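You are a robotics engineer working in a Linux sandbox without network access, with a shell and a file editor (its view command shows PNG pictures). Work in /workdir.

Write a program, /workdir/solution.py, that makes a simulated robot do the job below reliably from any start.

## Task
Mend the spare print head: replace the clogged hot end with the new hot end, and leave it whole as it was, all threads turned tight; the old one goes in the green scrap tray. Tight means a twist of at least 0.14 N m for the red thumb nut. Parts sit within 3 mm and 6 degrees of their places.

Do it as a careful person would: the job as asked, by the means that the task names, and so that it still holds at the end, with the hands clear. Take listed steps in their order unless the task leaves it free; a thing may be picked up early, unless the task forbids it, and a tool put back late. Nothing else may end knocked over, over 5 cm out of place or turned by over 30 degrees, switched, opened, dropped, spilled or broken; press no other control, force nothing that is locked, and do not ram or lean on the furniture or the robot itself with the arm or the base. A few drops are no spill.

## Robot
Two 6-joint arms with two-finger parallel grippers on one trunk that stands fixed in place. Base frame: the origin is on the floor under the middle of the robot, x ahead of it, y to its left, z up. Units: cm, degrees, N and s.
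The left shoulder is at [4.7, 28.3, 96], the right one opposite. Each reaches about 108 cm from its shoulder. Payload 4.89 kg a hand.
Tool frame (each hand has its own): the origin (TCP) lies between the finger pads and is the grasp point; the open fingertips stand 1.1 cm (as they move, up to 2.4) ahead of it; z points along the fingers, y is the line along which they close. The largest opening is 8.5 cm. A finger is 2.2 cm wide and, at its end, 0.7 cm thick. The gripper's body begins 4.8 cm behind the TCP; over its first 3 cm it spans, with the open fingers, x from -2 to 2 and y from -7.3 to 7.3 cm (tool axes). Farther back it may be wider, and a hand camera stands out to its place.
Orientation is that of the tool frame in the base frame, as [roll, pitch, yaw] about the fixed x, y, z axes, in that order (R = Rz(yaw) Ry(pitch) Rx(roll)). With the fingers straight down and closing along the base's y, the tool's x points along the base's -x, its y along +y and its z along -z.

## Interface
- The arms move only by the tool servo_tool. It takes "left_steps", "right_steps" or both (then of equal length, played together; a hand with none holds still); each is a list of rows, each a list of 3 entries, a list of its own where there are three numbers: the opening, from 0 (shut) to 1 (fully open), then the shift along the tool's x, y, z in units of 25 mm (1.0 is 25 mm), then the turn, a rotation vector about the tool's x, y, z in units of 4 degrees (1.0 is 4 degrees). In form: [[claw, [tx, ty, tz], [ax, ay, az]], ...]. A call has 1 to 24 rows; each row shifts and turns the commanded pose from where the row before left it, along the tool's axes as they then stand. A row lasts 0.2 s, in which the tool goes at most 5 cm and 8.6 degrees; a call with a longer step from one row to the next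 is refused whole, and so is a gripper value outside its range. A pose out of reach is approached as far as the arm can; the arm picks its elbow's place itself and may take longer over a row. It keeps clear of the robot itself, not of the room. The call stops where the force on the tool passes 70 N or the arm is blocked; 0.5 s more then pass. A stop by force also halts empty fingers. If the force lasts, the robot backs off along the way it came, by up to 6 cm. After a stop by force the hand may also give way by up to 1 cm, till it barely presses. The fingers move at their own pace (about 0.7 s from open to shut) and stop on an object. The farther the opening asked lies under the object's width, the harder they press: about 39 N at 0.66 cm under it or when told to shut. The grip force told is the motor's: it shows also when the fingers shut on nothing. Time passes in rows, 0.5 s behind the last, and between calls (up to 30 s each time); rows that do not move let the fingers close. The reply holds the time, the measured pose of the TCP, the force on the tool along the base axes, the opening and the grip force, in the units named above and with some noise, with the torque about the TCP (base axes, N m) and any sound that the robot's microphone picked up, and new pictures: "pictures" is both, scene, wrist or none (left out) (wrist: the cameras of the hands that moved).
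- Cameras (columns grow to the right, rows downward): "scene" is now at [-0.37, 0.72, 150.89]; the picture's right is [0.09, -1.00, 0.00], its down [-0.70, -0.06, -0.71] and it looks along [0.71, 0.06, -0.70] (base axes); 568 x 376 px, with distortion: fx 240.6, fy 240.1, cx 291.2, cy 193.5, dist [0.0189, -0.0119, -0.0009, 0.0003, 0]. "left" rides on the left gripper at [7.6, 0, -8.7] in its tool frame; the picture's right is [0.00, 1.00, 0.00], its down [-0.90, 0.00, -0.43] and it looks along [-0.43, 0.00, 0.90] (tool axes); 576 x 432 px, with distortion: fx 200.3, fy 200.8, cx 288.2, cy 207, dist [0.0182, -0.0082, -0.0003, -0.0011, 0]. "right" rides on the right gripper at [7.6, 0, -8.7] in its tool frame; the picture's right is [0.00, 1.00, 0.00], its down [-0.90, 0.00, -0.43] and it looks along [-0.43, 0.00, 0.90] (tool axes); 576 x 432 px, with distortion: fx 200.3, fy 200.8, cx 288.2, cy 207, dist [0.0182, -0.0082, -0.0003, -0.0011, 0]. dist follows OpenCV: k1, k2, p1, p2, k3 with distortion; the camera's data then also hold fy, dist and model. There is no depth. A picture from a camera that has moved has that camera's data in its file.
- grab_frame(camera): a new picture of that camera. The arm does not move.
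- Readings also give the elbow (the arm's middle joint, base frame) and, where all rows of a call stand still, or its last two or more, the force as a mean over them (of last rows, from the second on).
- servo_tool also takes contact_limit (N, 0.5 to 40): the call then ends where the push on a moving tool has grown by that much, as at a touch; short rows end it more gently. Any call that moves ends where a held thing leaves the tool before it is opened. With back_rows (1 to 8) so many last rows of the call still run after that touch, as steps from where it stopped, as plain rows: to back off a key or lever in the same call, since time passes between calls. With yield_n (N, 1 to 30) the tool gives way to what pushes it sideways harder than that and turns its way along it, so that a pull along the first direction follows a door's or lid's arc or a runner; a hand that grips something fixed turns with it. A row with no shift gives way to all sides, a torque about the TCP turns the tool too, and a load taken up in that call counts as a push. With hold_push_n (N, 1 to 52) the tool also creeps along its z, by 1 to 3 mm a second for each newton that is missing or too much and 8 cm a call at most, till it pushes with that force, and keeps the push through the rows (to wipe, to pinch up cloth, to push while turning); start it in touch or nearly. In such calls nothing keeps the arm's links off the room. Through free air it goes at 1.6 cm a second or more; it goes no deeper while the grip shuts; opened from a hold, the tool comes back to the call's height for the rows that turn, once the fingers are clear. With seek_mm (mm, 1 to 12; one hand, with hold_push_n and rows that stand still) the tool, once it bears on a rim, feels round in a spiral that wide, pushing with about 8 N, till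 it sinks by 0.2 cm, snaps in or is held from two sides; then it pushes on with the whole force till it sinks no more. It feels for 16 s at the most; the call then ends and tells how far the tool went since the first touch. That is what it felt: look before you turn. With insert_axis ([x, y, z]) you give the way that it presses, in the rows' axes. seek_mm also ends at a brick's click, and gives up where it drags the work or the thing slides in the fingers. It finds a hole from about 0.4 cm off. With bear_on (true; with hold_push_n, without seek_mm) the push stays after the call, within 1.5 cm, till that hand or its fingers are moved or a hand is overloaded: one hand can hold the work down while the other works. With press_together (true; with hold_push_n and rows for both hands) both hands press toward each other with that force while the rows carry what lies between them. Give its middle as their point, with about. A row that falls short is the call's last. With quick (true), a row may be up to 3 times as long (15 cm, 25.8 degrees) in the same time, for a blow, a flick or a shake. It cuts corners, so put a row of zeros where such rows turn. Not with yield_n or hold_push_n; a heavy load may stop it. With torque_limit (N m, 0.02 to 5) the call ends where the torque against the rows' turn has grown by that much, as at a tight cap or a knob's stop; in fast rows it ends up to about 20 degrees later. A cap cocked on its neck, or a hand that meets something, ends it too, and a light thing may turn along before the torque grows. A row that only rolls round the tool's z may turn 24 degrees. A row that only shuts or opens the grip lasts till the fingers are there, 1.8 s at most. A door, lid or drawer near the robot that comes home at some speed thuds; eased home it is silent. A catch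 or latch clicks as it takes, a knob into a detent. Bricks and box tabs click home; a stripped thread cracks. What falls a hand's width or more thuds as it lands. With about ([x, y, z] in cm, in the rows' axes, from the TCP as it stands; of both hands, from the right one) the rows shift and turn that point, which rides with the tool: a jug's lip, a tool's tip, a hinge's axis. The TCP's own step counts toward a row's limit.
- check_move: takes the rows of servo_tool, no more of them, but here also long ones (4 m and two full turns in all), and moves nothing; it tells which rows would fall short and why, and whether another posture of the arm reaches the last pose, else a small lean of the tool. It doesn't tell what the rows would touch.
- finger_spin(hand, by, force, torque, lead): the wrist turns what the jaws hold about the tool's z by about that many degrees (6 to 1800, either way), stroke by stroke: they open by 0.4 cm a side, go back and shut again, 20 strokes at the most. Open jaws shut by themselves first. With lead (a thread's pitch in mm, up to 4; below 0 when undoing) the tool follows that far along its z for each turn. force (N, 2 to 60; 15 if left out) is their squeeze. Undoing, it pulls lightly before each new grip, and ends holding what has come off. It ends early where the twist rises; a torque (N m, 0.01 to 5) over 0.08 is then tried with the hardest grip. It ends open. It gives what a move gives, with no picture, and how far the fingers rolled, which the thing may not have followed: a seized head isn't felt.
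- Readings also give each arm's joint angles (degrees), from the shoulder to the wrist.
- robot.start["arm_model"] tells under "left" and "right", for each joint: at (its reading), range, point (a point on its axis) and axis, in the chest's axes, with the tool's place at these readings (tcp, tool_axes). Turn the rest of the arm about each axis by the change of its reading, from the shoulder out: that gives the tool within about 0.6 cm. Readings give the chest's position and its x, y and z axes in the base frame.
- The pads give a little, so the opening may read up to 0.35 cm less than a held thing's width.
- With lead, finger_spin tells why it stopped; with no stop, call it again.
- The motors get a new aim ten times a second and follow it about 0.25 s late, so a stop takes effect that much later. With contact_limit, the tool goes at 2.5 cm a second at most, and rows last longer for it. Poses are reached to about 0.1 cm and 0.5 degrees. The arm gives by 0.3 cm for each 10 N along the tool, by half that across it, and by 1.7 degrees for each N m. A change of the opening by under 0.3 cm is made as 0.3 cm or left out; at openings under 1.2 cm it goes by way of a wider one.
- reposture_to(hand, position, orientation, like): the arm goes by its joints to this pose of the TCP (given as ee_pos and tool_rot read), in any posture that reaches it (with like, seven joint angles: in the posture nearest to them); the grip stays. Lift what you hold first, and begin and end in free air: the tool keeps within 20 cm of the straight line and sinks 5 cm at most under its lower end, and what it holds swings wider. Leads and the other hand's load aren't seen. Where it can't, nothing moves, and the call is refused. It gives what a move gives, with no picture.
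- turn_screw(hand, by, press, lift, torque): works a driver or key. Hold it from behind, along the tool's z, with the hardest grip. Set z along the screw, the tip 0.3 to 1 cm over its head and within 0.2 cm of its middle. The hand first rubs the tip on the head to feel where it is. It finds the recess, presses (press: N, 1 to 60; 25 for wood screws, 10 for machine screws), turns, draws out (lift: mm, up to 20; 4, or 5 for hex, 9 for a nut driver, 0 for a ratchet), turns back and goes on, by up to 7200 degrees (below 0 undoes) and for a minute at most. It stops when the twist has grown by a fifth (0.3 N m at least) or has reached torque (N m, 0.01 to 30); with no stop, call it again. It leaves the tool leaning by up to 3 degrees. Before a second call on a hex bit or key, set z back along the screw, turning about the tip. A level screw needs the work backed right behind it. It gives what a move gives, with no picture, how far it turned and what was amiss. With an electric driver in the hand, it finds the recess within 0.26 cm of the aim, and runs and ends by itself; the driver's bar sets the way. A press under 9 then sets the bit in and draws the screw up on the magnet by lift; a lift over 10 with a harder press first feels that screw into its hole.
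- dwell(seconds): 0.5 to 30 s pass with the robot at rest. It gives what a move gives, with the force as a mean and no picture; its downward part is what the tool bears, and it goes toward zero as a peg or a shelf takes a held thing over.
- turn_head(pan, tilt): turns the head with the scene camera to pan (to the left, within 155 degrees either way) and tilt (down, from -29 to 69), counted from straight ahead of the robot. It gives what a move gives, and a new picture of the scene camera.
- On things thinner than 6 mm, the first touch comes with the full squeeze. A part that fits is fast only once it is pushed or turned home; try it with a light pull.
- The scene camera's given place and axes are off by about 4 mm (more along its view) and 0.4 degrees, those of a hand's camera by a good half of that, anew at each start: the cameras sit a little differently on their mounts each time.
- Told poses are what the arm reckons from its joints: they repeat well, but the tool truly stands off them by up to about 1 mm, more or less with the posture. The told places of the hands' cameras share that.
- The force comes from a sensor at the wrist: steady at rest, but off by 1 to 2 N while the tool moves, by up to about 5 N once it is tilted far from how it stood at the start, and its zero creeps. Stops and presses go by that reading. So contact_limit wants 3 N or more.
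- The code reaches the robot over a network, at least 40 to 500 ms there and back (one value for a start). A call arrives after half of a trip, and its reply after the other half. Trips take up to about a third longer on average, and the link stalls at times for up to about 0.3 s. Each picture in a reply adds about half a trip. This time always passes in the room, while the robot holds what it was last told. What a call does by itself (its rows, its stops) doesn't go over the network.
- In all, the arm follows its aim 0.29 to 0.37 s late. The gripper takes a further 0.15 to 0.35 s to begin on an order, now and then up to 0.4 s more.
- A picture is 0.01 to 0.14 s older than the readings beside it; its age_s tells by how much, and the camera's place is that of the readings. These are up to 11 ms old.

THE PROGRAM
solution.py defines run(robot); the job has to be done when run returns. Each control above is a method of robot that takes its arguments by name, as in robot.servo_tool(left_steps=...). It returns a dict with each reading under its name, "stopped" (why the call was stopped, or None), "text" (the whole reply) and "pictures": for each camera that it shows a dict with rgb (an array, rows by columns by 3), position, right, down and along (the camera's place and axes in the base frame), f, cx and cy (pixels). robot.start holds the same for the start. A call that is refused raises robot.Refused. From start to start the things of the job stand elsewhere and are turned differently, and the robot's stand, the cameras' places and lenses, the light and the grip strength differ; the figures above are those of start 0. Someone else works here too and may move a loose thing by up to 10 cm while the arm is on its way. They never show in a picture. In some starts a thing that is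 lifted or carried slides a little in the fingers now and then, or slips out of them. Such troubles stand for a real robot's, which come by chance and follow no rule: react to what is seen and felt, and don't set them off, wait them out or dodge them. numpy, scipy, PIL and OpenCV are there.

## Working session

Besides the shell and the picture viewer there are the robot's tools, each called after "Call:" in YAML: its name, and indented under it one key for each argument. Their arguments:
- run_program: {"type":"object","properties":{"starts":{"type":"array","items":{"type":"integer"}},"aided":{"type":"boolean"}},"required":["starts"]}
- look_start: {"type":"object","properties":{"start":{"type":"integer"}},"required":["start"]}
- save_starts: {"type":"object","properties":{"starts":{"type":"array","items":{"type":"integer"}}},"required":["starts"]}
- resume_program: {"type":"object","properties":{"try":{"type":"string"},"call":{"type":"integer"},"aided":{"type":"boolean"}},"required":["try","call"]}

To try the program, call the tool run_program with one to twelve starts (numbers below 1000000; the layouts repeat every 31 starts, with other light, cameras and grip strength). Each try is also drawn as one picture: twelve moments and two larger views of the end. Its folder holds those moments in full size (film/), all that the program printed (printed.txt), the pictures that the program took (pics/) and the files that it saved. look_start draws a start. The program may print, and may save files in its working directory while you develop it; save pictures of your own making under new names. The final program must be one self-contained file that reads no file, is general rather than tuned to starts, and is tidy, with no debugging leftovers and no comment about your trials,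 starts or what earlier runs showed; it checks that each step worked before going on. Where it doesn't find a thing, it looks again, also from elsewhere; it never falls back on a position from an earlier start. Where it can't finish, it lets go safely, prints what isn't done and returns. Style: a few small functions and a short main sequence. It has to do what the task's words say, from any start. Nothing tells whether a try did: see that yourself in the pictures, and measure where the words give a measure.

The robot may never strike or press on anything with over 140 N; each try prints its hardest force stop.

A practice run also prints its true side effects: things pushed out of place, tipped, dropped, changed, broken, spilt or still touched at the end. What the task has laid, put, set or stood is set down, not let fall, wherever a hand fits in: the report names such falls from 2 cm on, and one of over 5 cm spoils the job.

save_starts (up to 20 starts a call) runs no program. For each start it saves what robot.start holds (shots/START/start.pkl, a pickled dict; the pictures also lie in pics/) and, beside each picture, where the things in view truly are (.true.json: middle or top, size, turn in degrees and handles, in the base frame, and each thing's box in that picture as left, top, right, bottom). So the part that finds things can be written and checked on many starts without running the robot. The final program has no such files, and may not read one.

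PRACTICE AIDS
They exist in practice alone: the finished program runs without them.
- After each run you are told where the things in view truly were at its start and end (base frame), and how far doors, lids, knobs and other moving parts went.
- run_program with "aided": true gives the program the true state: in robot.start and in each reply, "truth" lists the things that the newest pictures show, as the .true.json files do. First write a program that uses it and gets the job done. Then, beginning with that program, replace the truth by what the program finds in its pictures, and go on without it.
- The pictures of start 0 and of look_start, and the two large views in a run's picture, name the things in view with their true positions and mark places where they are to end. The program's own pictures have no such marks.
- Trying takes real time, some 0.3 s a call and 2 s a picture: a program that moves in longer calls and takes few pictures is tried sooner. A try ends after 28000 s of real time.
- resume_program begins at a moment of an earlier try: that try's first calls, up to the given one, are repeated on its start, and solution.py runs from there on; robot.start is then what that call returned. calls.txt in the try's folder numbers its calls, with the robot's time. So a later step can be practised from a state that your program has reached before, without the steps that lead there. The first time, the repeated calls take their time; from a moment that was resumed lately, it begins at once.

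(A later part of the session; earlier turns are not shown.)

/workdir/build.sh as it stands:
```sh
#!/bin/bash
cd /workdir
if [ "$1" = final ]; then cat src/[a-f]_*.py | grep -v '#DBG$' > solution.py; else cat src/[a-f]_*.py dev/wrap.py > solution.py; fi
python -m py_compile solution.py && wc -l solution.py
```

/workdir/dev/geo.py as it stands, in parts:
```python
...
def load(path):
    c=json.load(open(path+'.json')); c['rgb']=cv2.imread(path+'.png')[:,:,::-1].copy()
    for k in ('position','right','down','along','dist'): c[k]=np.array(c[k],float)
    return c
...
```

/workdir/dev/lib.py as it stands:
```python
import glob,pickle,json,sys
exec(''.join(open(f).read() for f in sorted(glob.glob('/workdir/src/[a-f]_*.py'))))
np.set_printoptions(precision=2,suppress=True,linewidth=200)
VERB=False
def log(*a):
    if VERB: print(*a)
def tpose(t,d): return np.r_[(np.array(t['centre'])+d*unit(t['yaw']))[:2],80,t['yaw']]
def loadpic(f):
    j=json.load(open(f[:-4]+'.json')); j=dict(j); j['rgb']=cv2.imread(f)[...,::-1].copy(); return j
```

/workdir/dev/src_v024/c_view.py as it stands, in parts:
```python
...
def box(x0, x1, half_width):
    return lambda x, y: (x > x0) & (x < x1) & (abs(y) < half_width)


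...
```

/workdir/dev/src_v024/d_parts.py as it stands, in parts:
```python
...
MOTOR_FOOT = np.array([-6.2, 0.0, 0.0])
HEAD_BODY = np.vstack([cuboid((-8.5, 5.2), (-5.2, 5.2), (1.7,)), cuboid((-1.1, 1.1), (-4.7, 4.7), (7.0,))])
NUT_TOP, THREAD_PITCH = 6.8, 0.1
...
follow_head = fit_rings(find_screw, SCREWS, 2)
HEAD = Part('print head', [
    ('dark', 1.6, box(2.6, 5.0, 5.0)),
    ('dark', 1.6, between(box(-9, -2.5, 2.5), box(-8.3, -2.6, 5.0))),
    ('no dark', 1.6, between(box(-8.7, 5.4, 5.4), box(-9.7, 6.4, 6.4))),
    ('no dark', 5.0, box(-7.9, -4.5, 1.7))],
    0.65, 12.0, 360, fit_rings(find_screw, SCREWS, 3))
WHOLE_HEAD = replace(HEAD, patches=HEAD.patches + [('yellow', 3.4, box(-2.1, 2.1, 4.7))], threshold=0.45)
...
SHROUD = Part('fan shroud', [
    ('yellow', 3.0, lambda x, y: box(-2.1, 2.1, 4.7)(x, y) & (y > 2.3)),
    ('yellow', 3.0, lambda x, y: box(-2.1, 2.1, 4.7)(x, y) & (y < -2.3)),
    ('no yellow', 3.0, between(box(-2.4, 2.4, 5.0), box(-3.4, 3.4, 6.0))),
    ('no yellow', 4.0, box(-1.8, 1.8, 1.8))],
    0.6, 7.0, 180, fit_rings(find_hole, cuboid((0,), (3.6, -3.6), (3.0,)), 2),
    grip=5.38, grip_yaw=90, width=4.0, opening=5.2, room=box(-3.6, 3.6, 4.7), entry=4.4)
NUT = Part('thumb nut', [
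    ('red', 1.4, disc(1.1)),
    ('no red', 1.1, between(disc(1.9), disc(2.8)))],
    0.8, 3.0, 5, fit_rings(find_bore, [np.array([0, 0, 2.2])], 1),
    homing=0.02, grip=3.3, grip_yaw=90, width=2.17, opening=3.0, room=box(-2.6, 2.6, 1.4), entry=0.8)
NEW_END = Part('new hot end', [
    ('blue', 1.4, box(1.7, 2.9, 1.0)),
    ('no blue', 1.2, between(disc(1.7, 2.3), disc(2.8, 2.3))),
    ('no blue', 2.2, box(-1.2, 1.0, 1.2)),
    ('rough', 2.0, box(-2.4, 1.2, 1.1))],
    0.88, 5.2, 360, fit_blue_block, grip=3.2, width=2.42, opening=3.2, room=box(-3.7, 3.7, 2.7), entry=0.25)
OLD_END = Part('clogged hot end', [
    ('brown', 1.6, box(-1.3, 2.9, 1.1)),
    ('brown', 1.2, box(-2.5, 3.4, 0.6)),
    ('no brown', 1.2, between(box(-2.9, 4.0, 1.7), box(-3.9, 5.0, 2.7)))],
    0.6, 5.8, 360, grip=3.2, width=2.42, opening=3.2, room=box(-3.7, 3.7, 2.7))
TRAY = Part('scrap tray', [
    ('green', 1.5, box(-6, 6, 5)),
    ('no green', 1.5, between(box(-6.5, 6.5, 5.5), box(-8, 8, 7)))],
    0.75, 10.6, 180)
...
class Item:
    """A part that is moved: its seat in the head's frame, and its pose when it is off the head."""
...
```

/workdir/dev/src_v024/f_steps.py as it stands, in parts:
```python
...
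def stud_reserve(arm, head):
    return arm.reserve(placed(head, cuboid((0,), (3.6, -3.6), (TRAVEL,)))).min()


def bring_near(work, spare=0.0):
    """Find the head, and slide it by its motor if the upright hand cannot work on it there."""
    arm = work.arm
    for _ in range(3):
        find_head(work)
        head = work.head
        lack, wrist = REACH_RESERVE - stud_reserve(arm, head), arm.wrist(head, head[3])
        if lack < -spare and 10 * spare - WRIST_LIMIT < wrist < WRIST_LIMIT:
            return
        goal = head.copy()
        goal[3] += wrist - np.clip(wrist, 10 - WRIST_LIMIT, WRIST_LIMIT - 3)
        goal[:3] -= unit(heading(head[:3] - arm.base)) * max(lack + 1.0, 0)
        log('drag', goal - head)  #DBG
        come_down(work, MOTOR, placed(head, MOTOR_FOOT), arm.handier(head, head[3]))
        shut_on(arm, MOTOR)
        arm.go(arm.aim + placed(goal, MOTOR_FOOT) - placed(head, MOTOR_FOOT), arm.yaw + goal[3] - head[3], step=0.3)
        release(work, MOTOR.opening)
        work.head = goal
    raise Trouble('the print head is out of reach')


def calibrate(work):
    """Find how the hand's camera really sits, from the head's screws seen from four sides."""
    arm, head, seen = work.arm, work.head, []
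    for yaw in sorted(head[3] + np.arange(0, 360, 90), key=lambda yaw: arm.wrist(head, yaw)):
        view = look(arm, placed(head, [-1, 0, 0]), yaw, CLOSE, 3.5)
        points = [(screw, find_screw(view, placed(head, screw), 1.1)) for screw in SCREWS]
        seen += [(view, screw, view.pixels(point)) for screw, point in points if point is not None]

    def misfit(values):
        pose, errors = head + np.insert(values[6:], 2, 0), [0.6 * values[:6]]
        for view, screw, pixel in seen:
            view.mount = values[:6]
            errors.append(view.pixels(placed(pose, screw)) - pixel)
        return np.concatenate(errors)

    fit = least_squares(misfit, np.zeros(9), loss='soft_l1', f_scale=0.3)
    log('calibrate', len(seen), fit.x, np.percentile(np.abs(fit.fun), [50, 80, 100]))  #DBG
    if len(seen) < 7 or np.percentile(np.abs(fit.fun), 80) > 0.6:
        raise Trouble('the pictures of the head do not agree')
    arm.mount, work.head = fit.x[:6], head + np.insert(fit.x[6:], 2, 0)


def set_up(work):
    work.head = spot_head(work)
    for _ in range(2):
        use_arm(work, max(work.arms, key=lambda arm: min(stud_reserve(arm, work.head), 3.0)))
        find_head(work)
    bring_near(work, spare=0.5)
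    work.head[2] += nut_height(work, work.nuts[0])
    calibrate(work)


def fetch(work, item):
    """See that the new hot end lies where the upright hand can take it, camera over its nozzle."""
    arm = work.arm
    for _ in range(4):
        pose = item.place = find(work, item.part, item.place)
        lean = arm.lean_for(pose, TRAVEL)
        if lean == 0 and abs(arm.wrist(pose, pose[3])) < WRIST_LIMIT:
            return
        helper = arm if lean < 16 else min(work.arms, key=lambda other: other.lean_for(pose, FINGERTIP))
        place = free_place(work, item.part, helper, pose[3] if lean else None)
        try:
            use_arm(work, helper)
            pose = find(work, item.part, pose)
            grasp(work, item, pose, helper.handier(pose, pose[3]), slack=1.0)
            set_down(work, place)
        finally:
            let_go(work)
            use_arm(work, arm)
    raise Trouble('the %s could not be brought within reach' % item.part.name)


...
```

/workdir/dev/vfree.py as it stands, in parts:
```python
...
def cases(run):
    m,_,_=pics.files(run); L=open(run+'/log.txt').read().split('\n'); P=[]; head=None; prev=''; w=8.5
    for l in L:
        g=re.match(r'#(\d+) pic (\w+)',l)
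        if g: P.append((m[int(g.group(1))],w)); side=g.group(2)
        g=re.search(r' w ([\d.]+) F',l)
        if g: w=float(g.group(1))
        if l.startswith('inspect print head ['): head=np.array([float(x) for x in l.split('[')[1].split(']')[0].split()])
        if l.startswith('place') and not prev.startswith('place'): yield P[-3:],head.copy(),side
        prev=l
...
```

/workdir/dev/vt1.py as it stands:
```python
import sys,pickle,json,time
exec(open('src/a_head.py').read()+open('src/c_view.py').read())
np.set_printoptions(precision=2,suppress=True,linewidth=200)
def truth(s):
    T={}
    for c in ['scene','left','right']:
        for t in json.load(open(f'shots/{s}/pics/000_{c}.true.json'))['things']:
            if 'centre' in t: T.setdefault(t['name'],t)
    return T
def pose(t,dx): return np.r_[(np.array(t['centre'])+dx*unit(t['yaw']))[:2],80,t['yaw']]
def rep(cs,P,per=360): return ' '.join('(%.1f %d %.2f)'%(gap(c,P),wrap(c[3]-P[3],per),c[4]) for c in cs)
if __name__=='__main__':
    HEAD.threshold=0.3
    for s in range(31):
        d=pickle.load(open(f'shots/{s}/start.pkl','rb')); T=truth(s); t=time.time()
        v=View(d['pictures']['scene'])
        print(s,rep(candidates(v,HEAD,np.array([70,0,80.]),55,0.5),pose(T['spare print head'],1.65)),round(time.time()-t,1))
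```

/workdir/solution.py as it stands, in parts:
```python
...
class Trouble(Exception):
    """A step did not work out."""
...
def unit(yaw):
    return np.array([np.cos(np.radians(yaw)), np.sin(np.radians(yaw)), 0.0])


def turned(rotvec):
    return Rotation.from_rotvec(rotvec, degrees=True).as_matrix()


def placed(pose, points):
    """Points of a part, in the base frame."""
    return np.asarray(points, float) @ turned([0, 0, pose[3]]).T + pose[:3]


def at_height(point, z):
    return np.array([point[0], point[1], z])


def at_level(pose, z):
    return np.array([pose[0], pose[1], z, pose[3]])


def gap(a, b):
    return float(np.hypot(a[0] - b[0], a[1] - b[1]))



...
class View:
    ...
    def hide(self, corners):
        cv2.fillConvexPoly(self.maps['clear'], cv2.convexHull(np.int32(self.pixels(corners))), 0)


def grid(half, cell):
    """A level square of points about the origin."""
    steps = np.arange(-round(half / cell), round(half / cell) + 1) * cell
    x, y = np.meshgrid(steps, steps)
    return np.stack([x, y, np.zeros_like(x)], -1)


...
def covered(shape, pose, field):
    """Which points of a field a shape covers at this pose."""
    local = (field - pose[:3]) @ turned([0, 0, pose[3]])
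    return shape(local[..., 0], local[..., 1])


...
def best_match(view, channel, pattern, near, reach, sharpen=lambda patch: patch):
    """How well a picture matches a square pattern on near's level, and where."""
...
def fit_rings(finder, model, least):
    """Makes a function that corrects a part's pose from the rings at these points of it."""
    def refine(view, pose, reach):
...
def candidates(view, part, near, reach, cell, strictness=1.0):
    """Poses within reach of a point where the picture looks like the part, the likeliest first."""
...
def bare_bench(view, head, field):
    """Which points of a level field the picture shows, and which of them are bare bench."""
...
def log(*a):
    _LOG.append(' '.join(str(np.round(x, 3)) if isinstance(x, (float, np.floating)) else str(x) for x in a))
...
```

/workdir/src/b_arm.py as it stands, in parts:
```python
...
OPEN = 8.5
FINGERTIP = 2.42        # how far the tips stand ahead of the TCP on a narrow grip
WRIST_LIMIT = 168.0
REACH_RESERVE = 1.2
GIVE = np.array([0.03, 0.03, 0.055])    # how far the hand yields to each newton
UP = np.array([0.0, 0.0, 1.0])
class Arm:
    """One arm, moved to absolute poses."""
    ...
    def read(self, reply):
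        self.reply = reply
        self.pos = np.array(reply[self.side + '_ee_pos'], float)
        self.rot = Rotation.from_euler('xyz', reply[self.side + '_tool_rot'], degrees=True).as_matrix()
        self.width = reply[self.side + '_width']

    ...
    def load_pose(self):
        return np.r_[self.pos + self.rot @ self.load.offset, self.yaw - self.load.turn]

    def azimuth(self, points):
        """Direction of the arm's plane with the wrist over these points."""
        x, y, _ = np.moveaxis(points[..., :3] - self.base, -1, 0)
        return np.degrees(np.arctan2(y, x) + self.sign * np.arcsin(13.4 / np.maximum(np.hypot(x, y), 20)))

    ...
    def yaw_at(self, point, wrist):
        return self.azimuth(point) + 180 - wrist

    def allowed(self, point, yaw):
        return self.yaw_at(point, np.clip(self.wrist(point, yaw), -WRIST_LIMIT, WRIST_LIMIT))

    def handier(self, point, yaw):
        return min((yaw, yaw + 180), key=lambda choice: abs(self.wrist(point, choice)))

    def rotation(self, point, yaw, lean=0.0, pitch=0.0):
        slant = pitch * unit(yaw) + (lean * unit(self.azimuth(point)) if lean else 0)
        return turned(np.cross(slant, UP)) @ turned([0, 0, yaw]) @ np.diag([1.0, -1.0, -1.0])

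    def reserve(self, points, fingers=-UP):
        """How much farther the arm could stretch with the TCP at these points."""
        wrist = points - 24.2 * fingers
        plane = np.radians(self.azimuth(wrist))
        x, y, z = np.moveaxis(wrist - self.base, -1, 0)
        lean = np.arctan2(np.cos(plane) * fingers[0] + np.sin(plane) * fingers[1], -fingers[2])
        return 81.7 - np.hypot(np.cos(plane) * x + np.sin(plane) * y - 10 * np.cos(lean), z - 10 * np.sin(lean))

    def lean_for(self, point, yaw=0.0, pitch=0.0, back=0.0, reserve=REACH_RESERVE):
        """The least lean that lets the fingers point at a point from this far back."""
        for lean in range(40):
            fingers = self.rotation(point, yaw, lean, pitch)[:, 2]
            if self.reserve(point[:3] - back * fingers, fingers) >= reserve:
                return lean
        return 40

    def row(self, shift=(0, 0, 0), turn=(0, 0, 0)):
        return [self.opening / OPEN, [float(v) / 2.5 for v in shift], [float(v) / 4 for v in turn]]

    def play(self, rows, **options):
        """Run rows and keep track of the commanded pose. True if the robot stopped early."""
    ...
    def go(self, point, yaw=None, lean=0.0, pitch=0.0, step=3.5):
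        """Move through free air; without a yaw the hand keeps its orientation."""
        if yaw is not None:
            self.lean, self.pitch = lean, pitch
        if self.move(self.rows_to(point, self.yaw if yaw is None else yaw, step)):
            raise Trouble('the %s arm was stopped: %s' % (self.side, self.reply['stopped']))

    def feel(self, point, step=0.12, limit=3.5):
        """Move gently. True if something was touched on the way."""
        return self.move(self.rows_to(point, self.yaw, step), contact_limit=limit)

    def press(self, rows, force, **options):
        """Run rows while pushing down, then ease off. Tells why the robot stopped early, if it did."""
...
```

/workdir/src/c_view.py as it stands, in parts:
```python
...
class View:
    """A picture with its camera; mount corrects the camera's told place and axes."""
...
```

```bash
cd /workdir && python - <<'E'
def sub(f,a,b,n=1):
    s=open(f).read(); assert s.count(a)>=1,(f,a); open(f,'w').write(s.replace(a,b,n))
f='src/d_parts.py'
sub(f,"""    ('brown', 1.6, box(-1.3, 2.9, 1.1)),
    ('brown', 1.2, box(-2.5, 3.4, 0.6)),
""","""    ('brown', 1.8, box(-1.2, 1.2, 1.1)),
    ('brown', 1.2, box(-2.5, 3.4, 0.6)),
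    ('rough', 2.0, box(-1.0, 1.0, 0.8)),
""")
sub(f,"    0.6, 5.8, 360, grip=3.2","    0.76, 5.8, 360, grip=3.2")
E
python dev/vt11.py; head -30 dev/vt7.py | cut -c1-200; ls shots | wc -l
```

```text
_start0 0.98 [0. 0. 0. 0.] false (0.59, [79.5, 15.5, 80.0, 400.0])
start23 0.95 [-0.29  0.14  0.    0.  ] false (0.57, [86.2, 13.4, 80.0, -170.0])
_start9 0.89 [0.   0.44 0.   0.  ] false (0.54, [77.1, -5.6, 80.0, 180.0])
start32 0.98 [-0.29  0.29  0.    0.  ] false (0.56, [82.2, 19.5, 80.0, 0.0])
start33 0.98 [-0.15  0.14  0.    0.  ] false (0.6, [110.6, -5.5, 80.0, 360.0])
start35 0.94 [-0.14 -0.14  0.    5.  ] false (0.54, [82.0, 17.3, 79.9, -150.0])
start37 0.91 [0.14 0.29 0.   5.  ] false (0.58, [83.0, 12.1, 80.0, 40.0])
start38 0.96 [0.29 0.14 0.   0.  ] false (0.59, [86.4, 8.5, 79.9, 390.0])
start39 0.9 [-0.29  0.29  0.    0.  ] false (0.64, [105.7, 10.1, 80.0, -140.0])
start41 0.97 [0.   0.14 0.   0.  ] false (0.68, [86.5, 16.0, 80.0, 410.0])
start43 0.86 [-0.14  0.15  0.    0.  ] false (0.86, [90.0, 12.1, 79.8, 50.0])
start47 0.91 [-0.29  0.14  0.    0.  ] false (0.58, [69.4, 11.1, 79.9, 270.0])
start52 0.89 [0.   0.14 0.   0.  ] false (0.72, [112.4, -16.0, 80.0, 40.0])
exec(open('dev/vt1.py').read().split("if __name__")[0])
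out=[]
def edge(v,T,tag):
    c=np.array(T['green scrap tray']['centre']); c[2]=80
    # bench frame: x along the edge, y into the bench
    x,y=np.meshgrid(np.arange(0,45,.3),np.arange(-22,0,.3)); P=placed(np.r_[c,-45],np.stack([x,y,0*x],-1))
    rgb=v.sample(local_mean(v.rgb.astype(np.float32),1.),P); seen=v.sample(v.maps['clear'],P)>.99
    L=np.log(rgb.sum(2)+12); W=(rgb[...,0]-rgb[...,2])/(rgb.sum(2)+12)
    k=int((22-13.5)/.3); ok=seen[k-8:k+8].all(0)
    if ok.sum()<20: return
    dL=(L[k+3:k+6].mean(0)-L[k-7:k-4].mean(0))[ok]; dW=(W[k+3:k+6].mean(0)-W[k-7:k-4].mean(0))[ok]
    e=np.argmax(np.diff(np.median(L[:,ok],1)))*.3-22+.15
    out.append((tag,round(e,1),np.percentile(dL,[15,50]),np.percentile(dW,[15,50])*100))
for s in (2,3,5,7,9,12):
    for e in pickle.load(open(f'runs/018_start{s}/log.pkl','rb'))[:3]: edge(View(e['pic'],finger_gap=8.5),e['truth'],s)
for s in range(0,31,2):
    T=truth(s)
    if 'green scrap tray' in T: edge(View(pickle.load(open(f'shots/{s}/start.pkl','rb'))['pictures']['right'],finger_gap=8.5),T,-s)
for o in out: print(*o)
31
```

```bash
cd /workdir && ls src && wc -l src/* && grep -n "def balanced" src/c_view.py && sed -n 1,30p src/d_parts.py && tail -22 src/d_parts.py
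```

```text
a_head.py
b_arm.py
c_view.py
d_parts.py
e_job.py
f_steps.py
   51 src/a_head.py
  158 src/b_arm.py
  222 src/c_view.py
   77 src/d_parts.py
  215 src/e_job.py
  295 src/f_steps.py
 1018 total
15:def balanced(rgb):

# ---------------------------------------------------------------- the parts
# The head's frame lies midway between its studs, with x toward the nozzle.

@dataclass
class Part:
    name: str
    patches: list           # (colour, height, shape); 'no ...' where a colour must be absent
    threshold: float        # least score of those patches
    radius: float           # they lie within this square
    period: float           # it looks the same after this turn
    refine: object = None   # corrects a rough pose from a close picture
    homing: float = 0.0     # how much a candidate loses for each cm from its last place
    grip: float = 0.0       # height of the TCP over its foot when it is held
    grip_yaw: float = 0.0
    width: float = 0.0      # between the fingers
    opening: float = OPEN   # clears it and its neighbours on the head
    room: object = None     # the bench that it covers, with the fingers round it
    entry: float = 0.0      # how far over its seat it meets the studs or the cradle's rim


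SCREWS = cuboid((3.5, -6.8), (3.6, -3.6), (1.8,))
MOTOR_FOOT = np.array([-6.2, 0.0, 0.0])
HEAD_BODY = np.vstack([cuboid((-8.5, 5.2), (-5.2, 5.2), (1.7,)), cuboid((-1.1, 1.1), (-4.7, 4.7), (7.0,))])
NUT_TOP, THREAD_PITCH = 6.8, 0.1

find_screw = ring_finder(0.72, 0.87, ('grey', 0.16, 0.47, 0))
find_hole = ring_finder(0.6, 0.75, ('grey', 0.3, 9.0, 1))
find_bore = ring_finder(0.64, 0.55, ('brass', 0.2, 0.43, 0), ('grey', 0.25, 0.43, 0.5))
follow_head = fit_rings(find_screw, SCREWS, 2)
    ('rough', 2.0, box(-2.4, 1.2, 1.1))],
    0.88, 5.2, 360, fit_blue_block, grip=3.2, width=2.42, opening=3.2, room=box(-3.7, 3.7, 2.7), entry=0.25)
OLD_END = Part('clogged hot end', [
    ('brown', 1.8, box(-1.2, 1.2, 1.1)),
    ('brown', 1.2, box(-2.5, 3.4, 0.6)),
    ('rough', 2.0, box(-1.0, 1.0, 0.8)),
    ('no brown', 1.2, between(box(-2.9, 4.0, 1.7), box(-3.9, 5.0, 2.7)))],
    0.76, 5.8, 360, grip=3.2, width=2.42, opening=3.2, room=box(-3.7, 3.7, 2.7))
TRAY = Part('scrap tray', [
    ('green', 1.5, box(-6, 6, 5)),
    ('no green', 1.5, between(box(-6.5, 6.5, 5.5), box(-8, 8, 7)))],
    0.75, 10.6, 180)


@dataclass
class Item:
    """A part that is moved: its seat in the head's frame, and its pose when it is off the head."""
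    part: Part
    seat: tuple
    place: object = None
    lean: float = 0.0       # of the fingers that hold it
```

```bash
cd /workdir && python - <<'E'
def sub(f,a,b,n=1):
    s=open(f).read(); assert s.count(a)>=1,(f,a); open(f,'w').write(s.replace(a,b,n))
f='src/b_arm.py'
s=open(f).read(); a=s.index('    def lean_for'); b=s.index('    def row(')
s=s[:a]+'''    def aim_at(self, point, height, yaw=0.0, pitch=0.0, reserve=REACH_RESERVE):
        """The TCP and the least lean with which the fingers point at a point from this much higher."""
        for lean in range(MAX_LEAN + 1):
            fingers = self.rotation(point, yaw, lean, pitch)[:, 2]
            tcp = point[:3] + height * fingers / fingers[2]
            if self.reserve(tcp, fingers) >= reserve:
                break
        return tcp, lean

'''+s[b:]
s=s.replace("REACH_RESERVE = 1.2\n","REACH_RESERVE, LEAST_RESERVE = 1.2, 0.5\nMAX_LEAN = 40\n")
open(f,'w').write(s)
f='src/d_parts.py'
sub(f,"    0.76, 5.8, 360, grip=3.2,","    0.76, 5.8, 360, homing=0.02, grip=3.2,")
sub(f,"""    lean: float = 0.0       # of the fingers that hold it
""","""    turn: float = 0.0       # while it is held: the hand's yaw less its own,
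    offset: object = None   # and its foot in the tool's frame
""")
sub(f,"""    homing: float""","""    in_hand: object = None  # does the same between the fingers, where that differs
    homing: float""")
sub(f,"""    grip=5.38, grip_yaw=90,""","""    fit_rings(find_hole, [np.array([0, 3.6, 3.0])], 1),
    grip=5.38, grip_yaw=90,""")
E
cat > src/e_job.py <<'E'


# ---------------------------------------------------------------- looking

BENCH_LEVEL = 80.0      # nominal; the true level is felt on the head
TRAVEL = 10.6           # heights over the bench: of the empty hand on its way,
CARRY = 7.3             # of a carried part's foot,
CLOSE, WIDE = 11.5, 26.0    # and of the hand for close and wide pictures


class Work:
    """The arms and what is known about the bench."""

    def __init__(self, robot):
        self.robot = robot
        self.arms = [Arm(robot, 'right'), Arm(robot, 'left')]
        self.main = self.arm = self.arms[0]     # the one that works on the head, and the one in use
        self.head = None
        self.tray = None
        self.nuts = [Item(NUT, (0, 3.6, 5.2)), Item(NUT, (0, -3.6, 5.2))]
        self.shroud = Item(SHROUD, (0, 0, 1.6))
        self.old_end, self.new_end = Item(OLD_END, (0, 0, 1.9)), Item(NEW_END, (0, 0, 1.9))

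    @property
    def level(self):
        return BENCH_LEVEL if self.head is None else self.head[2]

    def seat(self, item):
        return np.r_[placed(self.head, item.seat), self.head[3]]


def look(work, point, yaw, height, ahead=3.0):
    """Take a picture of a point of the bench from above."""
    arm = work.arm
    yaw = arm.allowed(point, yaw)
    tcp, lean = arm.aim_at(at_height(point, work.level) - unit(yaw) * ahead, height)
    arm.opening = arm.opening if arm.load else OPEN
    arm.go(tcp, yaw, lean)
    return arm.view()


def wide_views(work, point):
    arm = work.arm
    for wrist in (90, 0, -90) if arm.wrist(arm.aim, arm.yaw) > 0 else (-90, 0, 90):
        yield look(work, point, arm.yaw_at(point, wrist), WIDE)


def sightings(work, view, part, near, reach, cell, strictness=1.0):
    if part is not HEAD:
        view.hide(placed(work.head, HEAD_BODY))
    return candidates(view, part, at_level(near, work.level), reach, cell, strictness)


def inspect(work, part, guess):
    """Follow a guess up with close pictures till the part lies right under the camera."""
    for retry in range(3):
        yaw = guess[3] if part.period == 360 else work.arm.handier(guess, guess[3] + part.grip_yaw)
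        view = look(work, guess, yaw, CLOSE, 7.0 if part is TRAY else 3.0)
        found = sightings(work, view, part, guess, 12, part.radius / 40)
        if not found:
            return None
        pose = part.refine(view, found[0], 0.9) if part.refine else found[0]
        log('inspect', part.name, pose, getattr(best_match, 'scores', ''))  #DBG
        if pose is not None and (retry or (gap(pose, guess) < 3 and abs(pose[3] - guess[3]) < 20)):
            return pose
        guess = found[0]
    return None


def search(work, part, near):
    """Look the bench over from several sides."""
    tried = []
    for offset in ([0, 0, 0], [-12, 14, 0], [0, -20, 0]):
        for view in wide_views(work, work.head[:3] + offset):
            for guess in sightings(work, view, part, near, 40, part.radius / 18, 0.95):
                if work.arm.aim_at(guess, CLOSE)[1] < MAX_LEAN and all(gap(guess, other) > 3 for other in tried):
                    tried.append(guess)
                    pose = inspect(work, part, guess)
                    if pose is not None:
                        return pose
    raise Trouble('the %s was not found' % part.name)


def find(work, part, last):
    """A part's pose: look where it was last, else search for it."""
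    pose = None if last is None else inspect(work, part, last)
    return search(work, part, work.head if last is None else last) if pose is None else pose


def find_head(work):
    work.head = find(work, HEAD, work.head)


# ---------------------------------------------------------------- choosing grips and places
# A grip is (turn, pitch): the hand's yaw less the part's, and the hand's pitch.

MAP_CELL = 0.3


def grips(part):
    """The ways to hold a part for putting it on the head, the most upright first."""
    turns = [part.grip_yaw] if part.period == 360 else [part.grip_yaw, part.grip_yaw + 180]
    return [(turn, pitch) for pitch in (0, -6, 6, -12, 12, -18, 18) for turn in turns]


def reach_left(arm, part, feet, yaw, pitch):
    """The arm's reserve when it carries a part over these points of the bench; none if its wrist is too twisted."""
    fingers = arm.rotation(None, yaw, 0, pitch)[:, 2]
    tcp = feet[..., :3] + UP * (CARRY + part.grip - FINGERTIP) - FINGERTIP * fingers
    return np.where(abs(arm.wrist(tcp - 24.2 * fingers, yaw)) < WRIST_LIMIT, arm.reserve(tcp, fingers), -np.inf)


def serves(work, item, grip, feet, yaw, reserve):
    """Whether a grip takes a part, with this yaw on these points of the bench, to its seat and back."""
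    arm, seat, (turn, pitch) = work.main, at_level(work.seat(item), work.level), grip
    wrists = arm.wrist(feet, yaw + turn), arm.wrist(seat, seat[3] + turn)
    return ((reach_left(arm, item.part, seat, seat[3] + turn, pitch) > LEAST_RESERVE + 0.1)
            & (reach_left(arm, item.part, feet, yaw + turn, pitch) > reserve)
            & ((abs(wrists[0] - wrists[1]) < 150) | (pitch == 0)))


def free_bench(work, field):
    """Which points of a field most pictures show as bare bench."""
    seen, bare = np.sum([bare_bench(view, work.head, field) for view in wide_views(work, work.head)], 0)
    _, labels, stats, _ = cv2.connectedComponentsWithStats(np.uint8(2 * bare <= seen))
    stain = stats[labels, cv2.CC_STAT_AREA] * MAP_CELL ** 2 < 5
    return ((labels == 0) | stain) & ~covered(box(-9.0, 5.7, 6.0), work.head, field)


def best_place(work, item, field, free, held=None):
    """The pose near the head that leaves a part the most room, and a grip that serves there.

    held is the (arm, turn, pitch) that has to set the part down, if that is not free to choose.
    """
    part, options = item.part, []
    room = cv2.distanceTransform(np.pad(np.uint8(free), 1), cv2.DIST_L2, 5)[1:-1, 1:-1] * MAP_CELL
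    for yaw in work.main.yaw_at(work.head, np.arange(-130, 131, 20)) - part.grip_yaw:
        margin = cv2.erode(room, np.uint8(covered(part.room, [0, 0, 0, yaw], grid(6, MAP_CELL))))
        feet, margin = field[margin > 0.25], margin[margin > 0.25]
        merit = (40 * np.minimum(margin, 0.9) + 8 * np.minimum(margin, 1.8) + 2 * np.minimum(margin, 4)
                 - np.linalg.norm(feet - work.head[:3], axis=-1))
        lack = 0 if held is None else REACH_RESERVE - reach_left(held[0], part, feet, yaw + held[1], held[2])
        for grip in grips(part):
            usable = serves(work, item, grip, feet, yaw, REACH_RESERVE + 0.5) & (lack < 5)
            if usable.any():
                score = np.where(usable, merit - abs(grip[1]) - 6 * np.maximum(lack, 0), -np.inf)
                options.append((score.max(), np.r_[feet[score.argmax()], yaw], grip))
                options[-1] += (margin[score.argmax()],)  #DBG
    if not options:
        raise Trouble('there is no free place for the ' + part.name)
    log('place', part.name, *max(options, key=lambda option: option[0]))  #DBG
    return max(options, key=lambda option: option[0])[1:3]


def free_place(work, item, held=None):
    """A pose on bare bench for a part, out of the way of the big shroud, and a grip for it."""
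    field = grid(30, MAP_CELL) + work.head[:3]
    free = free_bench(work, field)
    if item is not work.shroud and work.shroud.place is None:
        free &= ~covered(SHROUD.room, best_place(work, work.shroud, field, free)[0], field)
    return best_place(work, item, field, free, held)


# ---------------------------------------------------------------- handling

def rise(work):
    """Lift the hand, or its load, clear of the studs."""
    arm = work.arm
    height = work.level + (CARRY - arm.load_pose[2] if arm.load else TRAVEL - arm.pos[2])
    if height > 0.3:
        arm.go(arm.aim + UP * height, step=2.0)


def use_arm(work, arm):
    """Take the other arm out of the way."""
    other = work.arms[arm is work.arms[0]]
    rest = np.array([42.0, 36.0 * other.sign, 114.0])
    if gap(other.aim, rest) > 1:
        other.go(other.aim + (UP - 0.4 * unit(other.azimuth(other.aim))) * max(work.level + 20 - other.aim[2], 0))
        other.go(rest, other.yaw_at(rest, 0))
    work.arm = arm


def over_foot(work, arm, part, foot, yaw, pitch=0.0):
    """The TCP and the lean with which the hand carries a part over a point."""
    tips = at_height(foot, work.level + CARRY + part.grip - FINGERTIP)
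    _, lean = arm.aim_at(tips, FINGERTIP, yaw, pitch, LEAST_RESERVE)
    rot = arm.rotation(tips, yaw, lean, pitch)
    return tips + UP * 1.1 * np.abs(rot[2, :2]).sum() - FINGERTIP * rot[:, 2], lean


def shut_on(arm, part):
    if abs(arm.fingers(0) - part.width) > 0.25:
        raise Trouble('the fingers did not shut on the ' + part.name)


def come_down(work, part, foot, yaw, pitch=0.0, slack=0.0):
    """Lower the open fingers round a part."""
    arm = work.arm
    tcp, lean = over_foot(work, arm, part, foot, yaw, pitch)
    arm.opening = part.opening + slack + lean / 30
    arm.go(tcp, yaw, lean, pitch)
    if abs(arm.width - arm.opening) > 0.3:
        arm.fingers(arm.opening)
    if arm.feel(tcp - UP * (work.level + CARRY - foot[2]), step=0.35):
        raise Trouble('the fingers met something on the way to the ' + part.name)


def grasp(work, item, pose, grip, slack=0.0):
    """Take a part and lift it, gently at first."""
    arm, part = work.arm, item.part
    come_down(work, part, pose, pose[3] + grip[0], grip[1], slack)
    shut_on(arm, part)
    item.turn, item.offset = grip[0], (pose[:3] - arm.pos) @ arm.rot * [1, 0, 1]
    arm.load = item
    if item.place is None and arm.feel(arm.aim + UP, step=0.12, limit=5.0):
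        arm.load = None
        raise Trouble('the %s is still fast' % part.name)
    rise(work)


def carry(work, pose):
    """Bring the load, level, over a pose."""
    arm, item = work.arm, work.arm.load
    yaw = arm.allowed(pose, pose[3] + item.turn)
    pitch = np.degrees(np.arctan2(-item.offset[0], item.offset[2])) * 0 + item.pitch
    tcp, lean = over_foot(work, arm, item.part, pose, yaw, pitch)
    arm.go(tcp, yaw, lean, pitch, step=2.5)


def release(work, opening):
    work.arm.load = None
    work.arm.fingers(opening)
    rise(work)


def set_down(work, pose):
    """Carry the load to a pose, lower it till it stands there, and let go."""
    arm, item = work.arm, work.arm.load
    carry(work, pose)
    end = arm.aim - UP * (arm.load_pose[2] - pose[2])
    touched = arm.feel(end + UP * 0.8, step=0.45) or arm.feel(end - UP * 0.8)
    log('set_down', touched, arm.pos[2] - end[2])  #DBG
    if not touched or arm.pos[2] > end[2] + 0.6 + arm.lean / 15:
        item.place = None
        raise Trouble('the %s found nothing flat to stand on' % item.part.name)
    item.place = arm.load_pose
    release(work, item.part.opening + 0.5)


def let_go(work):
    """Set down whatever is held, where it came from if it can be, and lift the hand clear."""
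    arm, item = work.arm, work.arm.load
    if not item and arm.opening == 0 and arm.width > 0.5:
        arm.fingers(arm.width + 0.8)
    rise(work)
    if item:
        set_down(work, free_place(work, item, (arm, item.turn, item.pitch))[0] if item.place is None else item.place)


def nut_height(work, nut):
    """Feel with shut fingers how much higher a nut stands than a tight one should."""
    arm = work.arm
    tcp = placed(work.head, (*nut.seat[:2], NUT_TOP + FINGERTIP))
    arm.opening = 0.0
    arm.go(tcp + UP * 1.6, arm.handier(tcp, work.head[3]))
    arm.fingers(0)
    if not arm.feel(tcp - UP * 0.7, step=0.1):
        raise Trouble('the fingers felt no thumb nut on its stud')
    height = arm.pos[2] - tcp[2]
    log('nut_height', height)  #DBG
    rise(work)
    return height
E
python - <<'E'
def sub(f,a,b,n=1):
    s=open(f).read(); assert s.count(a)>=1,(f,a); open(f,'w').write(s.replace(a,b,n))
f='/workdir/src/e_job.py'
sub(f,"""    pitch = np.degrees(np.arctan2(-item.offset[0], item.offset[2])) * 0 + item.pitch
    tcp, lean = over_foot(work, arm, item.part, pose, yaw, pitch)
    arm.go(tcp, yaw, lean, pitch, step=2.5)
""","""    tcp, lean = over_foot(work, arm, item.part, pose, yaw, item.pitch)
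    arm.go(tcp, yaw, lean, item.pitch, step=2.5)
""")
sub(f,"""    item.turn, item.offset = grip[0], (pose[:3] - arm.pos) @ arm.rot * [1, 0, 1]
""","""    item.turn, item.pitch = grip[0], grip[1] + arm.lean * unit(arm.azimuth(pose)) @ unit(arm.yaw)
    item.offset = (pose[:3] - arm.pos) @ arm.rot * [1, 0, 1]
""")
sub('/workdir/src/d_parts.py',"""    offset: object = None   # and its""","""    pitch: float = 0.0      # the hand's pitch that keeps it level,
    offset: object = None   # and its""")
f='/workdir/src/f_steps.py'
s=open(f).read()
a=s.index('def fetch'); 
s=s[:a]+'''def relocate(work, item):
    """Take a loose part as best a hand can, and set it down where a grip serves."""
    part, pose = item.part, item.place
    leans = [over_foot(work, arm, part, pose, 0)[1] for arm in work.arms]
    helper = work.main if leans[work.arms.index(work.main)] < 16 else work.arms[np.argmin(leans)]
    yaw = helper.handier(pose, pose[3] + part.grip_yaw)
    turn, pitch = yaw - pose[3], leans[work.arms.index(helper)] * unit(helper.azimuth(pose)) @ unit(yaw)
    place, _ = free_place(work, item, (helper, turn, pitch))
    use_arm(work, helper)
    item.place = find(work, part, pose)
    if gap(item.place, pose) < 2:
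        grasp(work, item, item.place, (turn, 0), slack=0.8)
        set_down(work, place)
    use_arm(work, work.main)


def fetch(work, item):
    """Find a loose part and a grip that takes it to its seat; move the part if there is none."""
    for _ in range(4):
        pose = item.place = find(work, item.part, item.place)
        for grip in grips(item.part):
            if serves(work, item, grip, pose, pose[3], REACH_RESERVE):
                log('grip', item.part.name, grip)  #DBG
                return grip
        relocate(work, item)
    raise Trouble('the %s could not be brought within reach' % item.part.name)


# ---------------------------------------------------------------- threads

STROKE = 324.0          # a whole number of the nut's ten flats
PRESS = 15.0            # N; keeps the loose head from turning along
TIGHT = 0.26            # N m; well over the 0.14 that is asked for


def regrip(arm, tcp, wrist):
    """Swing the open fingers round to this wrist angle and take the nut anew."""
    arm.fingers(NUT.opening)
    arm.go(tcp, arm.yaw_at(tcp, wrist))
    shut_on(arm, NUT)


def turns(arm, angle, rate):
    """Rows that turn clockwise, at most rate degrees each, and follow the thread."""
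    count = int(abs(angle) / rate - 0.01) + 1
    return [arm.row((0, 0, THREAD_PITCH * angle / count / 360), (0, 0, angle / count))] * count


def unscrew(work, nut, yaw):
    """Undo a nut and leave it loose on its stud, with two flats toward fingers of this yaw."""
    arm, seat = work.arm, work.seat(nut)
    tcp = seat[:3] + UP * NUT.grip
    come_down(work, NUT, seat, arm.yaw_at(seat, STROKE / 2))
    shut_on(arm, NUT)
    arm.press(turns(arm, -72, 6), PRESS)
    for angle in [-STROKE] * 7 + [(arm.wrist(seat, yaw) - STROKE / 2) % 36 - 72]:
        regrip(arm, tcp, STROKE / 2)
        if arm.play(turns(arm, angle, 23.5), torque_limit=0.1):
            regrip(arm, tcp, STROKE / 2)
            arm.press(turns(arm, -108, 8), PRESS)
    release(work, NUT.opening)


def tighten(work, nut):
    """Run a nut down, then turn it tight slowly while pressing the head onto the bench."""
    bring_near(work)
    arm, seat = work.arm, work.seat(nut)
    tcp = seat[:3] + UP * NUT.grip
    come_down(work, NUT, seat, arm.yaw_at(seat, -STROKE / 2))
    for _ in range(6):
        regrip(arm, tcp, -STROKE / 2)
        if arm.play(turns(arm, STROKE, 23.5), torque_limit=0.08):
            break
    for rate, limit in ((9, 0.1), (3.5, TIGHT)):
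        for _ in range(8):
            regrip(arm, tcp, -STROKE / 2)
            if 'torque' in str(arm.press(turns(arm, 16 * rate, rate), PRESS, torque_limit=limit)):
                break
        else:
            raise Trouble('a thumb nut does not get tight')
    release(work, NUT.opening)
    if abs(nut_height(work, nut)) > 0.15:
        raise Trouble('a thumb nut is not down on the shroud')


# ---------------------------------------------------------------- taking apart and putting together

def take_off(work, item):
    """Take a nut or the shroud off the head and set it down beside it."""
    if item.place is not None:
        fetch(work, item)
        return
    bring_near(work)
    place, grip = free_place(work, item)
    bring_near(work)
    if item.part is NUT:
        unscrew(work, item, work.head[3] + grip[0])
        find_head(work)
    grasp(work, item, work.seat(item), grip)
    set_down(work, place)


def scrap(work, item):
    """Take the old hot end out of its cradle and lay it in the tray."""
    arm = work.arm
    work.tray = find(work, TRAY, work.tray)
    if item.place is None:
        bring_near(work)
    else:
        item.place = find(work, OLD_END, item.place)
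    pose = work.seat(item) if item.place is None else item.place
    if gap(pose, work.tray) < 4:
        return
    grasp(work, item, pose, (arm.handier(pose, pose[3]) - pose[3], 0), 0 if item.place is None else 0.8)
    work.tray = find(work, TRAY, work.tray)
    set_down(work, np.r_[work.tray[:3] + UP * 0.4, arm.handier(work.tray, work.tray[3]) - item.turn])
    item.place = find(work, OLD_END, item.place)
    if gap(item.place, work.tray) > 4:
        raise Trouble('the clogged hot end is not in the tray')


def load_error(arm, view):
    """How far the load sits off where it was taken."""
    part = arm.load.part
    ideal = np.r_[arm.load_pose[:3], arm.yaw - part.grip_yaw]
    pose = (part.in_hand or part.refine)(view, ideal, 0.6)
    log('grip_error', part.name, None if pose is None else (pose - ideal)[:3] @ turned([0, 0, arm.yaw]), best_match.scores)  #DBG
    if pose is None:
        raise Trouble('the %s is not seen between the fingers' % part.name)
    return (pose - ideal)[:3]


def seat_load(work, home):
    """Lower the hand to where its load is seated, feeling round for the way in if it lands on a rim."""
    arm, item = work.arm, work.arm.load
    entry = item.part.entry
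    if not arm.feel(home + UP * (entry + 0.35), step=0.3):
        log('settled', arm.pos - home)  #DBG
        arm.feel(home - UP * 0.5, step=0.1 if entry < 1 else 0.2, limit=4.0)
    log('seat', item.part.name, arm.pos - home)  #DBG
    if arm.pos[2] > home[2] + entry / 2:
        arm.press([arm.row()] * 24, 8, seek_mm=3)
        log('seek', item.part.name, arm.pos - home)  #DBG
    elif arm.pos[2] > home[2] + 0.12:
        arm.press([arm.row()] * 10, 8)
        log('push', item.part.name, arm.pos - home)  #DBG
    if not -0.45 < arm.pos[2] - home[2] < min(0.6 * entry, 0.25):
        raise Trouble('the %s does not go into its seat' % item.part.name)
    item.place = None
    release(work, item.part.opening)


def put_on(work, item):
    """Take a part from the bench and seat it on the head."""
    arm = work.arm
    bring_near(work)
    grip = fetch(work, item)
    grasp(work, item, item.place, grip, slack=0.6)
    load_error(arm, arm.view())  #DBG
    carry(work, work.seat(item))
    view = arm.view()
    head = follow_head(view, work.head, 0.9)
    log('follow', None if head is None else head - work.head, best_match.scores)  #DBG
    if head is None:
        raise Trouble('the print head is not where it was')
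    work.head = head
    seat_load(work, arm.pos + (work.seat(item) - arm.load_pose)[:3] - load_error(arm, view))


def attempt(work, step, *args, tries=5):
    """Do a step, beginning anew with empty hands when something goes wrong."""
    for _ in range(tries):
        try:
            log('STEP', step.__name__, args and args[0].part.name)  #DBG
            let_go(work)
            if work.arm is not work.main:
                use_arm(work, work.main)
            step(work, *args)
            return True
        except Trouble as trouble:
            print('%s: %s' % (step.__name__.replace('_', ' '), trouble))
            log('TROUBLE', trouble)  #DBG
    return False


def withdraw(work):
    for arm in work.arms:
        use_arm(work, arm)


def run(robot):
    work = Work(robot)
    first, second = work.nuts
    steps = [(set_up,), (fetch, work.new_end),
             (take_off, first), (take_off, second), (take_off, work.shroud), (scrap, work.old_end),
             (put_on, work.new_end), (put_on, work.shroud),
             (put_on, first), (tighten, first), (put_on, second), (tighten, second)]
    while steps and attempt(work, *steps[0]):
        steps.pop(0)
    attempt(work, withdraw)
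    if steps:
        print('Not done:', [step[0].__name__ for step in steps])
'''
s=s.replace("""        arm.go(arm.aim + placed(goal, MOTOR_FOOT) - placed(head, MOTOR_FOOT), arm.yaw + goal[3] - head[3], step=0.3)
""","""        shift = placed(goal, MOTOR_FOOT) - placed(head, MOTOR_FOOT)
        arm.go(arm.aim + shift, arm.yaw + goal[3] - head[3], arm.lean, step=0.3)
""")
s=s.replace("view = look(arm, placed(head","view = look(work, placed(head")
s=s.replace("""        use_arm(work, max(work.arms, key=lambda arm: min(stud_reserve(arm, work.head), 3.0)))
""","""        work.main = max(work.arms, key=lambda arm: min(stud_reserve(arm, work.head), 3.0))
        use_arm(work, work.main)
""")
open(f,'w').write(s)
E
cd /workdir; ./build.sh; python -m pyflakes solution.py 2>/dev/null | head; cat dev/dry.py | head -40
```

```text
1114 solution.py
# crude dry run: checks for python errors up to the first pictures
import pickle,runpy,sys
g=runpy.run_path('solution.py')
class R:
    Refused=Exception
    start=pickle.load(open('shots/0/start.pkl','rb'))
    n=0
    def servo_tool(s,**k):
        s.n+=1
        if s.n>30: raise KeyError('enough')
        return dict(s.start,stopped=None)
    def grab_frame(s,camera): return s.start
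import os; os.chdir('/tmp'); g['run'](R())
```

```bash
cd /workdir && python - <<'E'
def sub(f,a,b,n=1):
    s=open(f).read(); assert s.count(a)>=1,(f,a); open(f,'w').write(s.replace(a,b,n))
sub('src/f_steps.py',"""    arm = work.arm
    bring_near(work)
    grip = fetch""","""    arm = work.arm
    if item.place is None:
        return
    bring_near(work)
    grip = fetch""")
E
./build.sh; cat > dev/vplan.py <<'E'
"""plan places offline on the wide pictures of earlier runs; also spot the head in all saved starts"""
exec(open('/workdir/dev/vfree.py').read().split("if __name__")[0])
import time
def log(*a):
    if a[0]=='place': print('  ',*[np.round(x,1) if not isinstance(x,str) else x for x in a[1:]])
for a in sys.argv[1:]:
    P,head,side=next(cases('runs/'+a)); views=[View(loadpic(f),finger_gap=w) for f,w in P]
    work=Work(R); work.head=head; work.main=work.arm=work.arms[side=='left']
    wide_views=lambda *a: views
    t=time.time(); print(a,head,side)
    free_place(work,work.nuts[0]); free_place(work,work.new_end,(work.main,0,-8)); print('  %.1fs'%(time.time()-t))
worst=0
for s in range(31):
    st=pickle.load(open(f'shots/{s}/start.pkl','rb')); f=candidates(View(st['pictures']['scene']),WHOLE_HEAD,np.array([70,0,80,0]),55,0.5)
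    T=[t for t in (lambda j: j if isinstance(j,list) else j['things'])(json.load(open(glob.glob(f'shots/{s}/**/*scene*.true.json',recursive=True)[0]))) if t['name']=='spare print head'][0]
    e=gap(f[0],tpose(T,1.65)) if f else 99; worst=max(worst,e)
    if e>2.5: print('spot',s,e)
print('spot worst',worst)
E
python dev/vplan.py 024_start34 024_start42 023_start23
```

```text
1116 solution.py
024_start34 [ 82.61  -8.08  80.   -17.01] right
   fan shroud 41.4 [ 91.  -18.9  80.  134.7] [90  0] 2.3
   thumb nut 30.3 [ 93.4 -10.5  80.  -25.3] [270 -12] 1.7
   fan shroud 41.4 [ 91.  -18.9  80.  134.7] [90  0] 2.3
   new hot end 25.1 [ 95.5 -25.5  80.  224.7] [ 0. -6.] 1.7
  0.6s
024_start42 [ 83.2   -6.7   80.   311.41] right
   fan shroud -17.2 [ 87.7   6.8  80.  -24.5] [270 -18] 0.3
   thumb nut 32.8 [70.9  3.2 80.  95.5] [90  0] 1.3
   fan shroud -17.2 [ 87.7   6.8  80.  -24.5] [270 -18] 0.3
   new hot end -2.7 [ 96.4  -7.   80.  185.5] [  0. -18.] 1.5
  0.7s
023_start23 [85.31  7.36 80.    2.4 ] left
   fan shroud 32.9 [84.1 -4.6 80.  85.3] [90 -6] 1.5
   thumb nut 39.5 [70.6  5.6 80.  85.3] [90  0] 2.0
   fan shroud 32.9 [84.1 -4.6 80.  85.3] [90 -6] 1.5
   new hot end 27.0 [ 70.3   6.2  80.  215.3] [0. 0.] 0.8
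  0.5s
spot 5 2.725153690072532
spot 8 3.1148361812692404
spot 9 4.183384744581328
spot 19 2.9338765233029975
spot worst 4.183384744581328
```

```bash
cd /workdir && python - <<'E'
def sub(f,a,b,n=1):
    s=open(f).read(); assert s.count(a)>=1,(f,a); open(f,'w').write(s.replace(a,b,n))
sub('src/e_job.py',"""    for wrist in (90, 0, -90) if arm.wrist(arm.aim, arm.yaw) > 0 else (-90, 0, 90):
""","""    for wrist in np.array([140, 60, -60, -140]) * (1 if arm.wrist(arm.aim, arm.yaw) > 0 else -1):
""")
sub('dev/vfree.py',"yield P[-3:]","yield P[-(4 if run[-13:]>'025' or '/025' in run or int(run.split('/')[-1][:3])>24 else 3):]")
sub('dev/vfree.py',"run[-13:]>'025' or '/025' in run or ","")
E
./build.sh
```

```text
1116 solution.py
```

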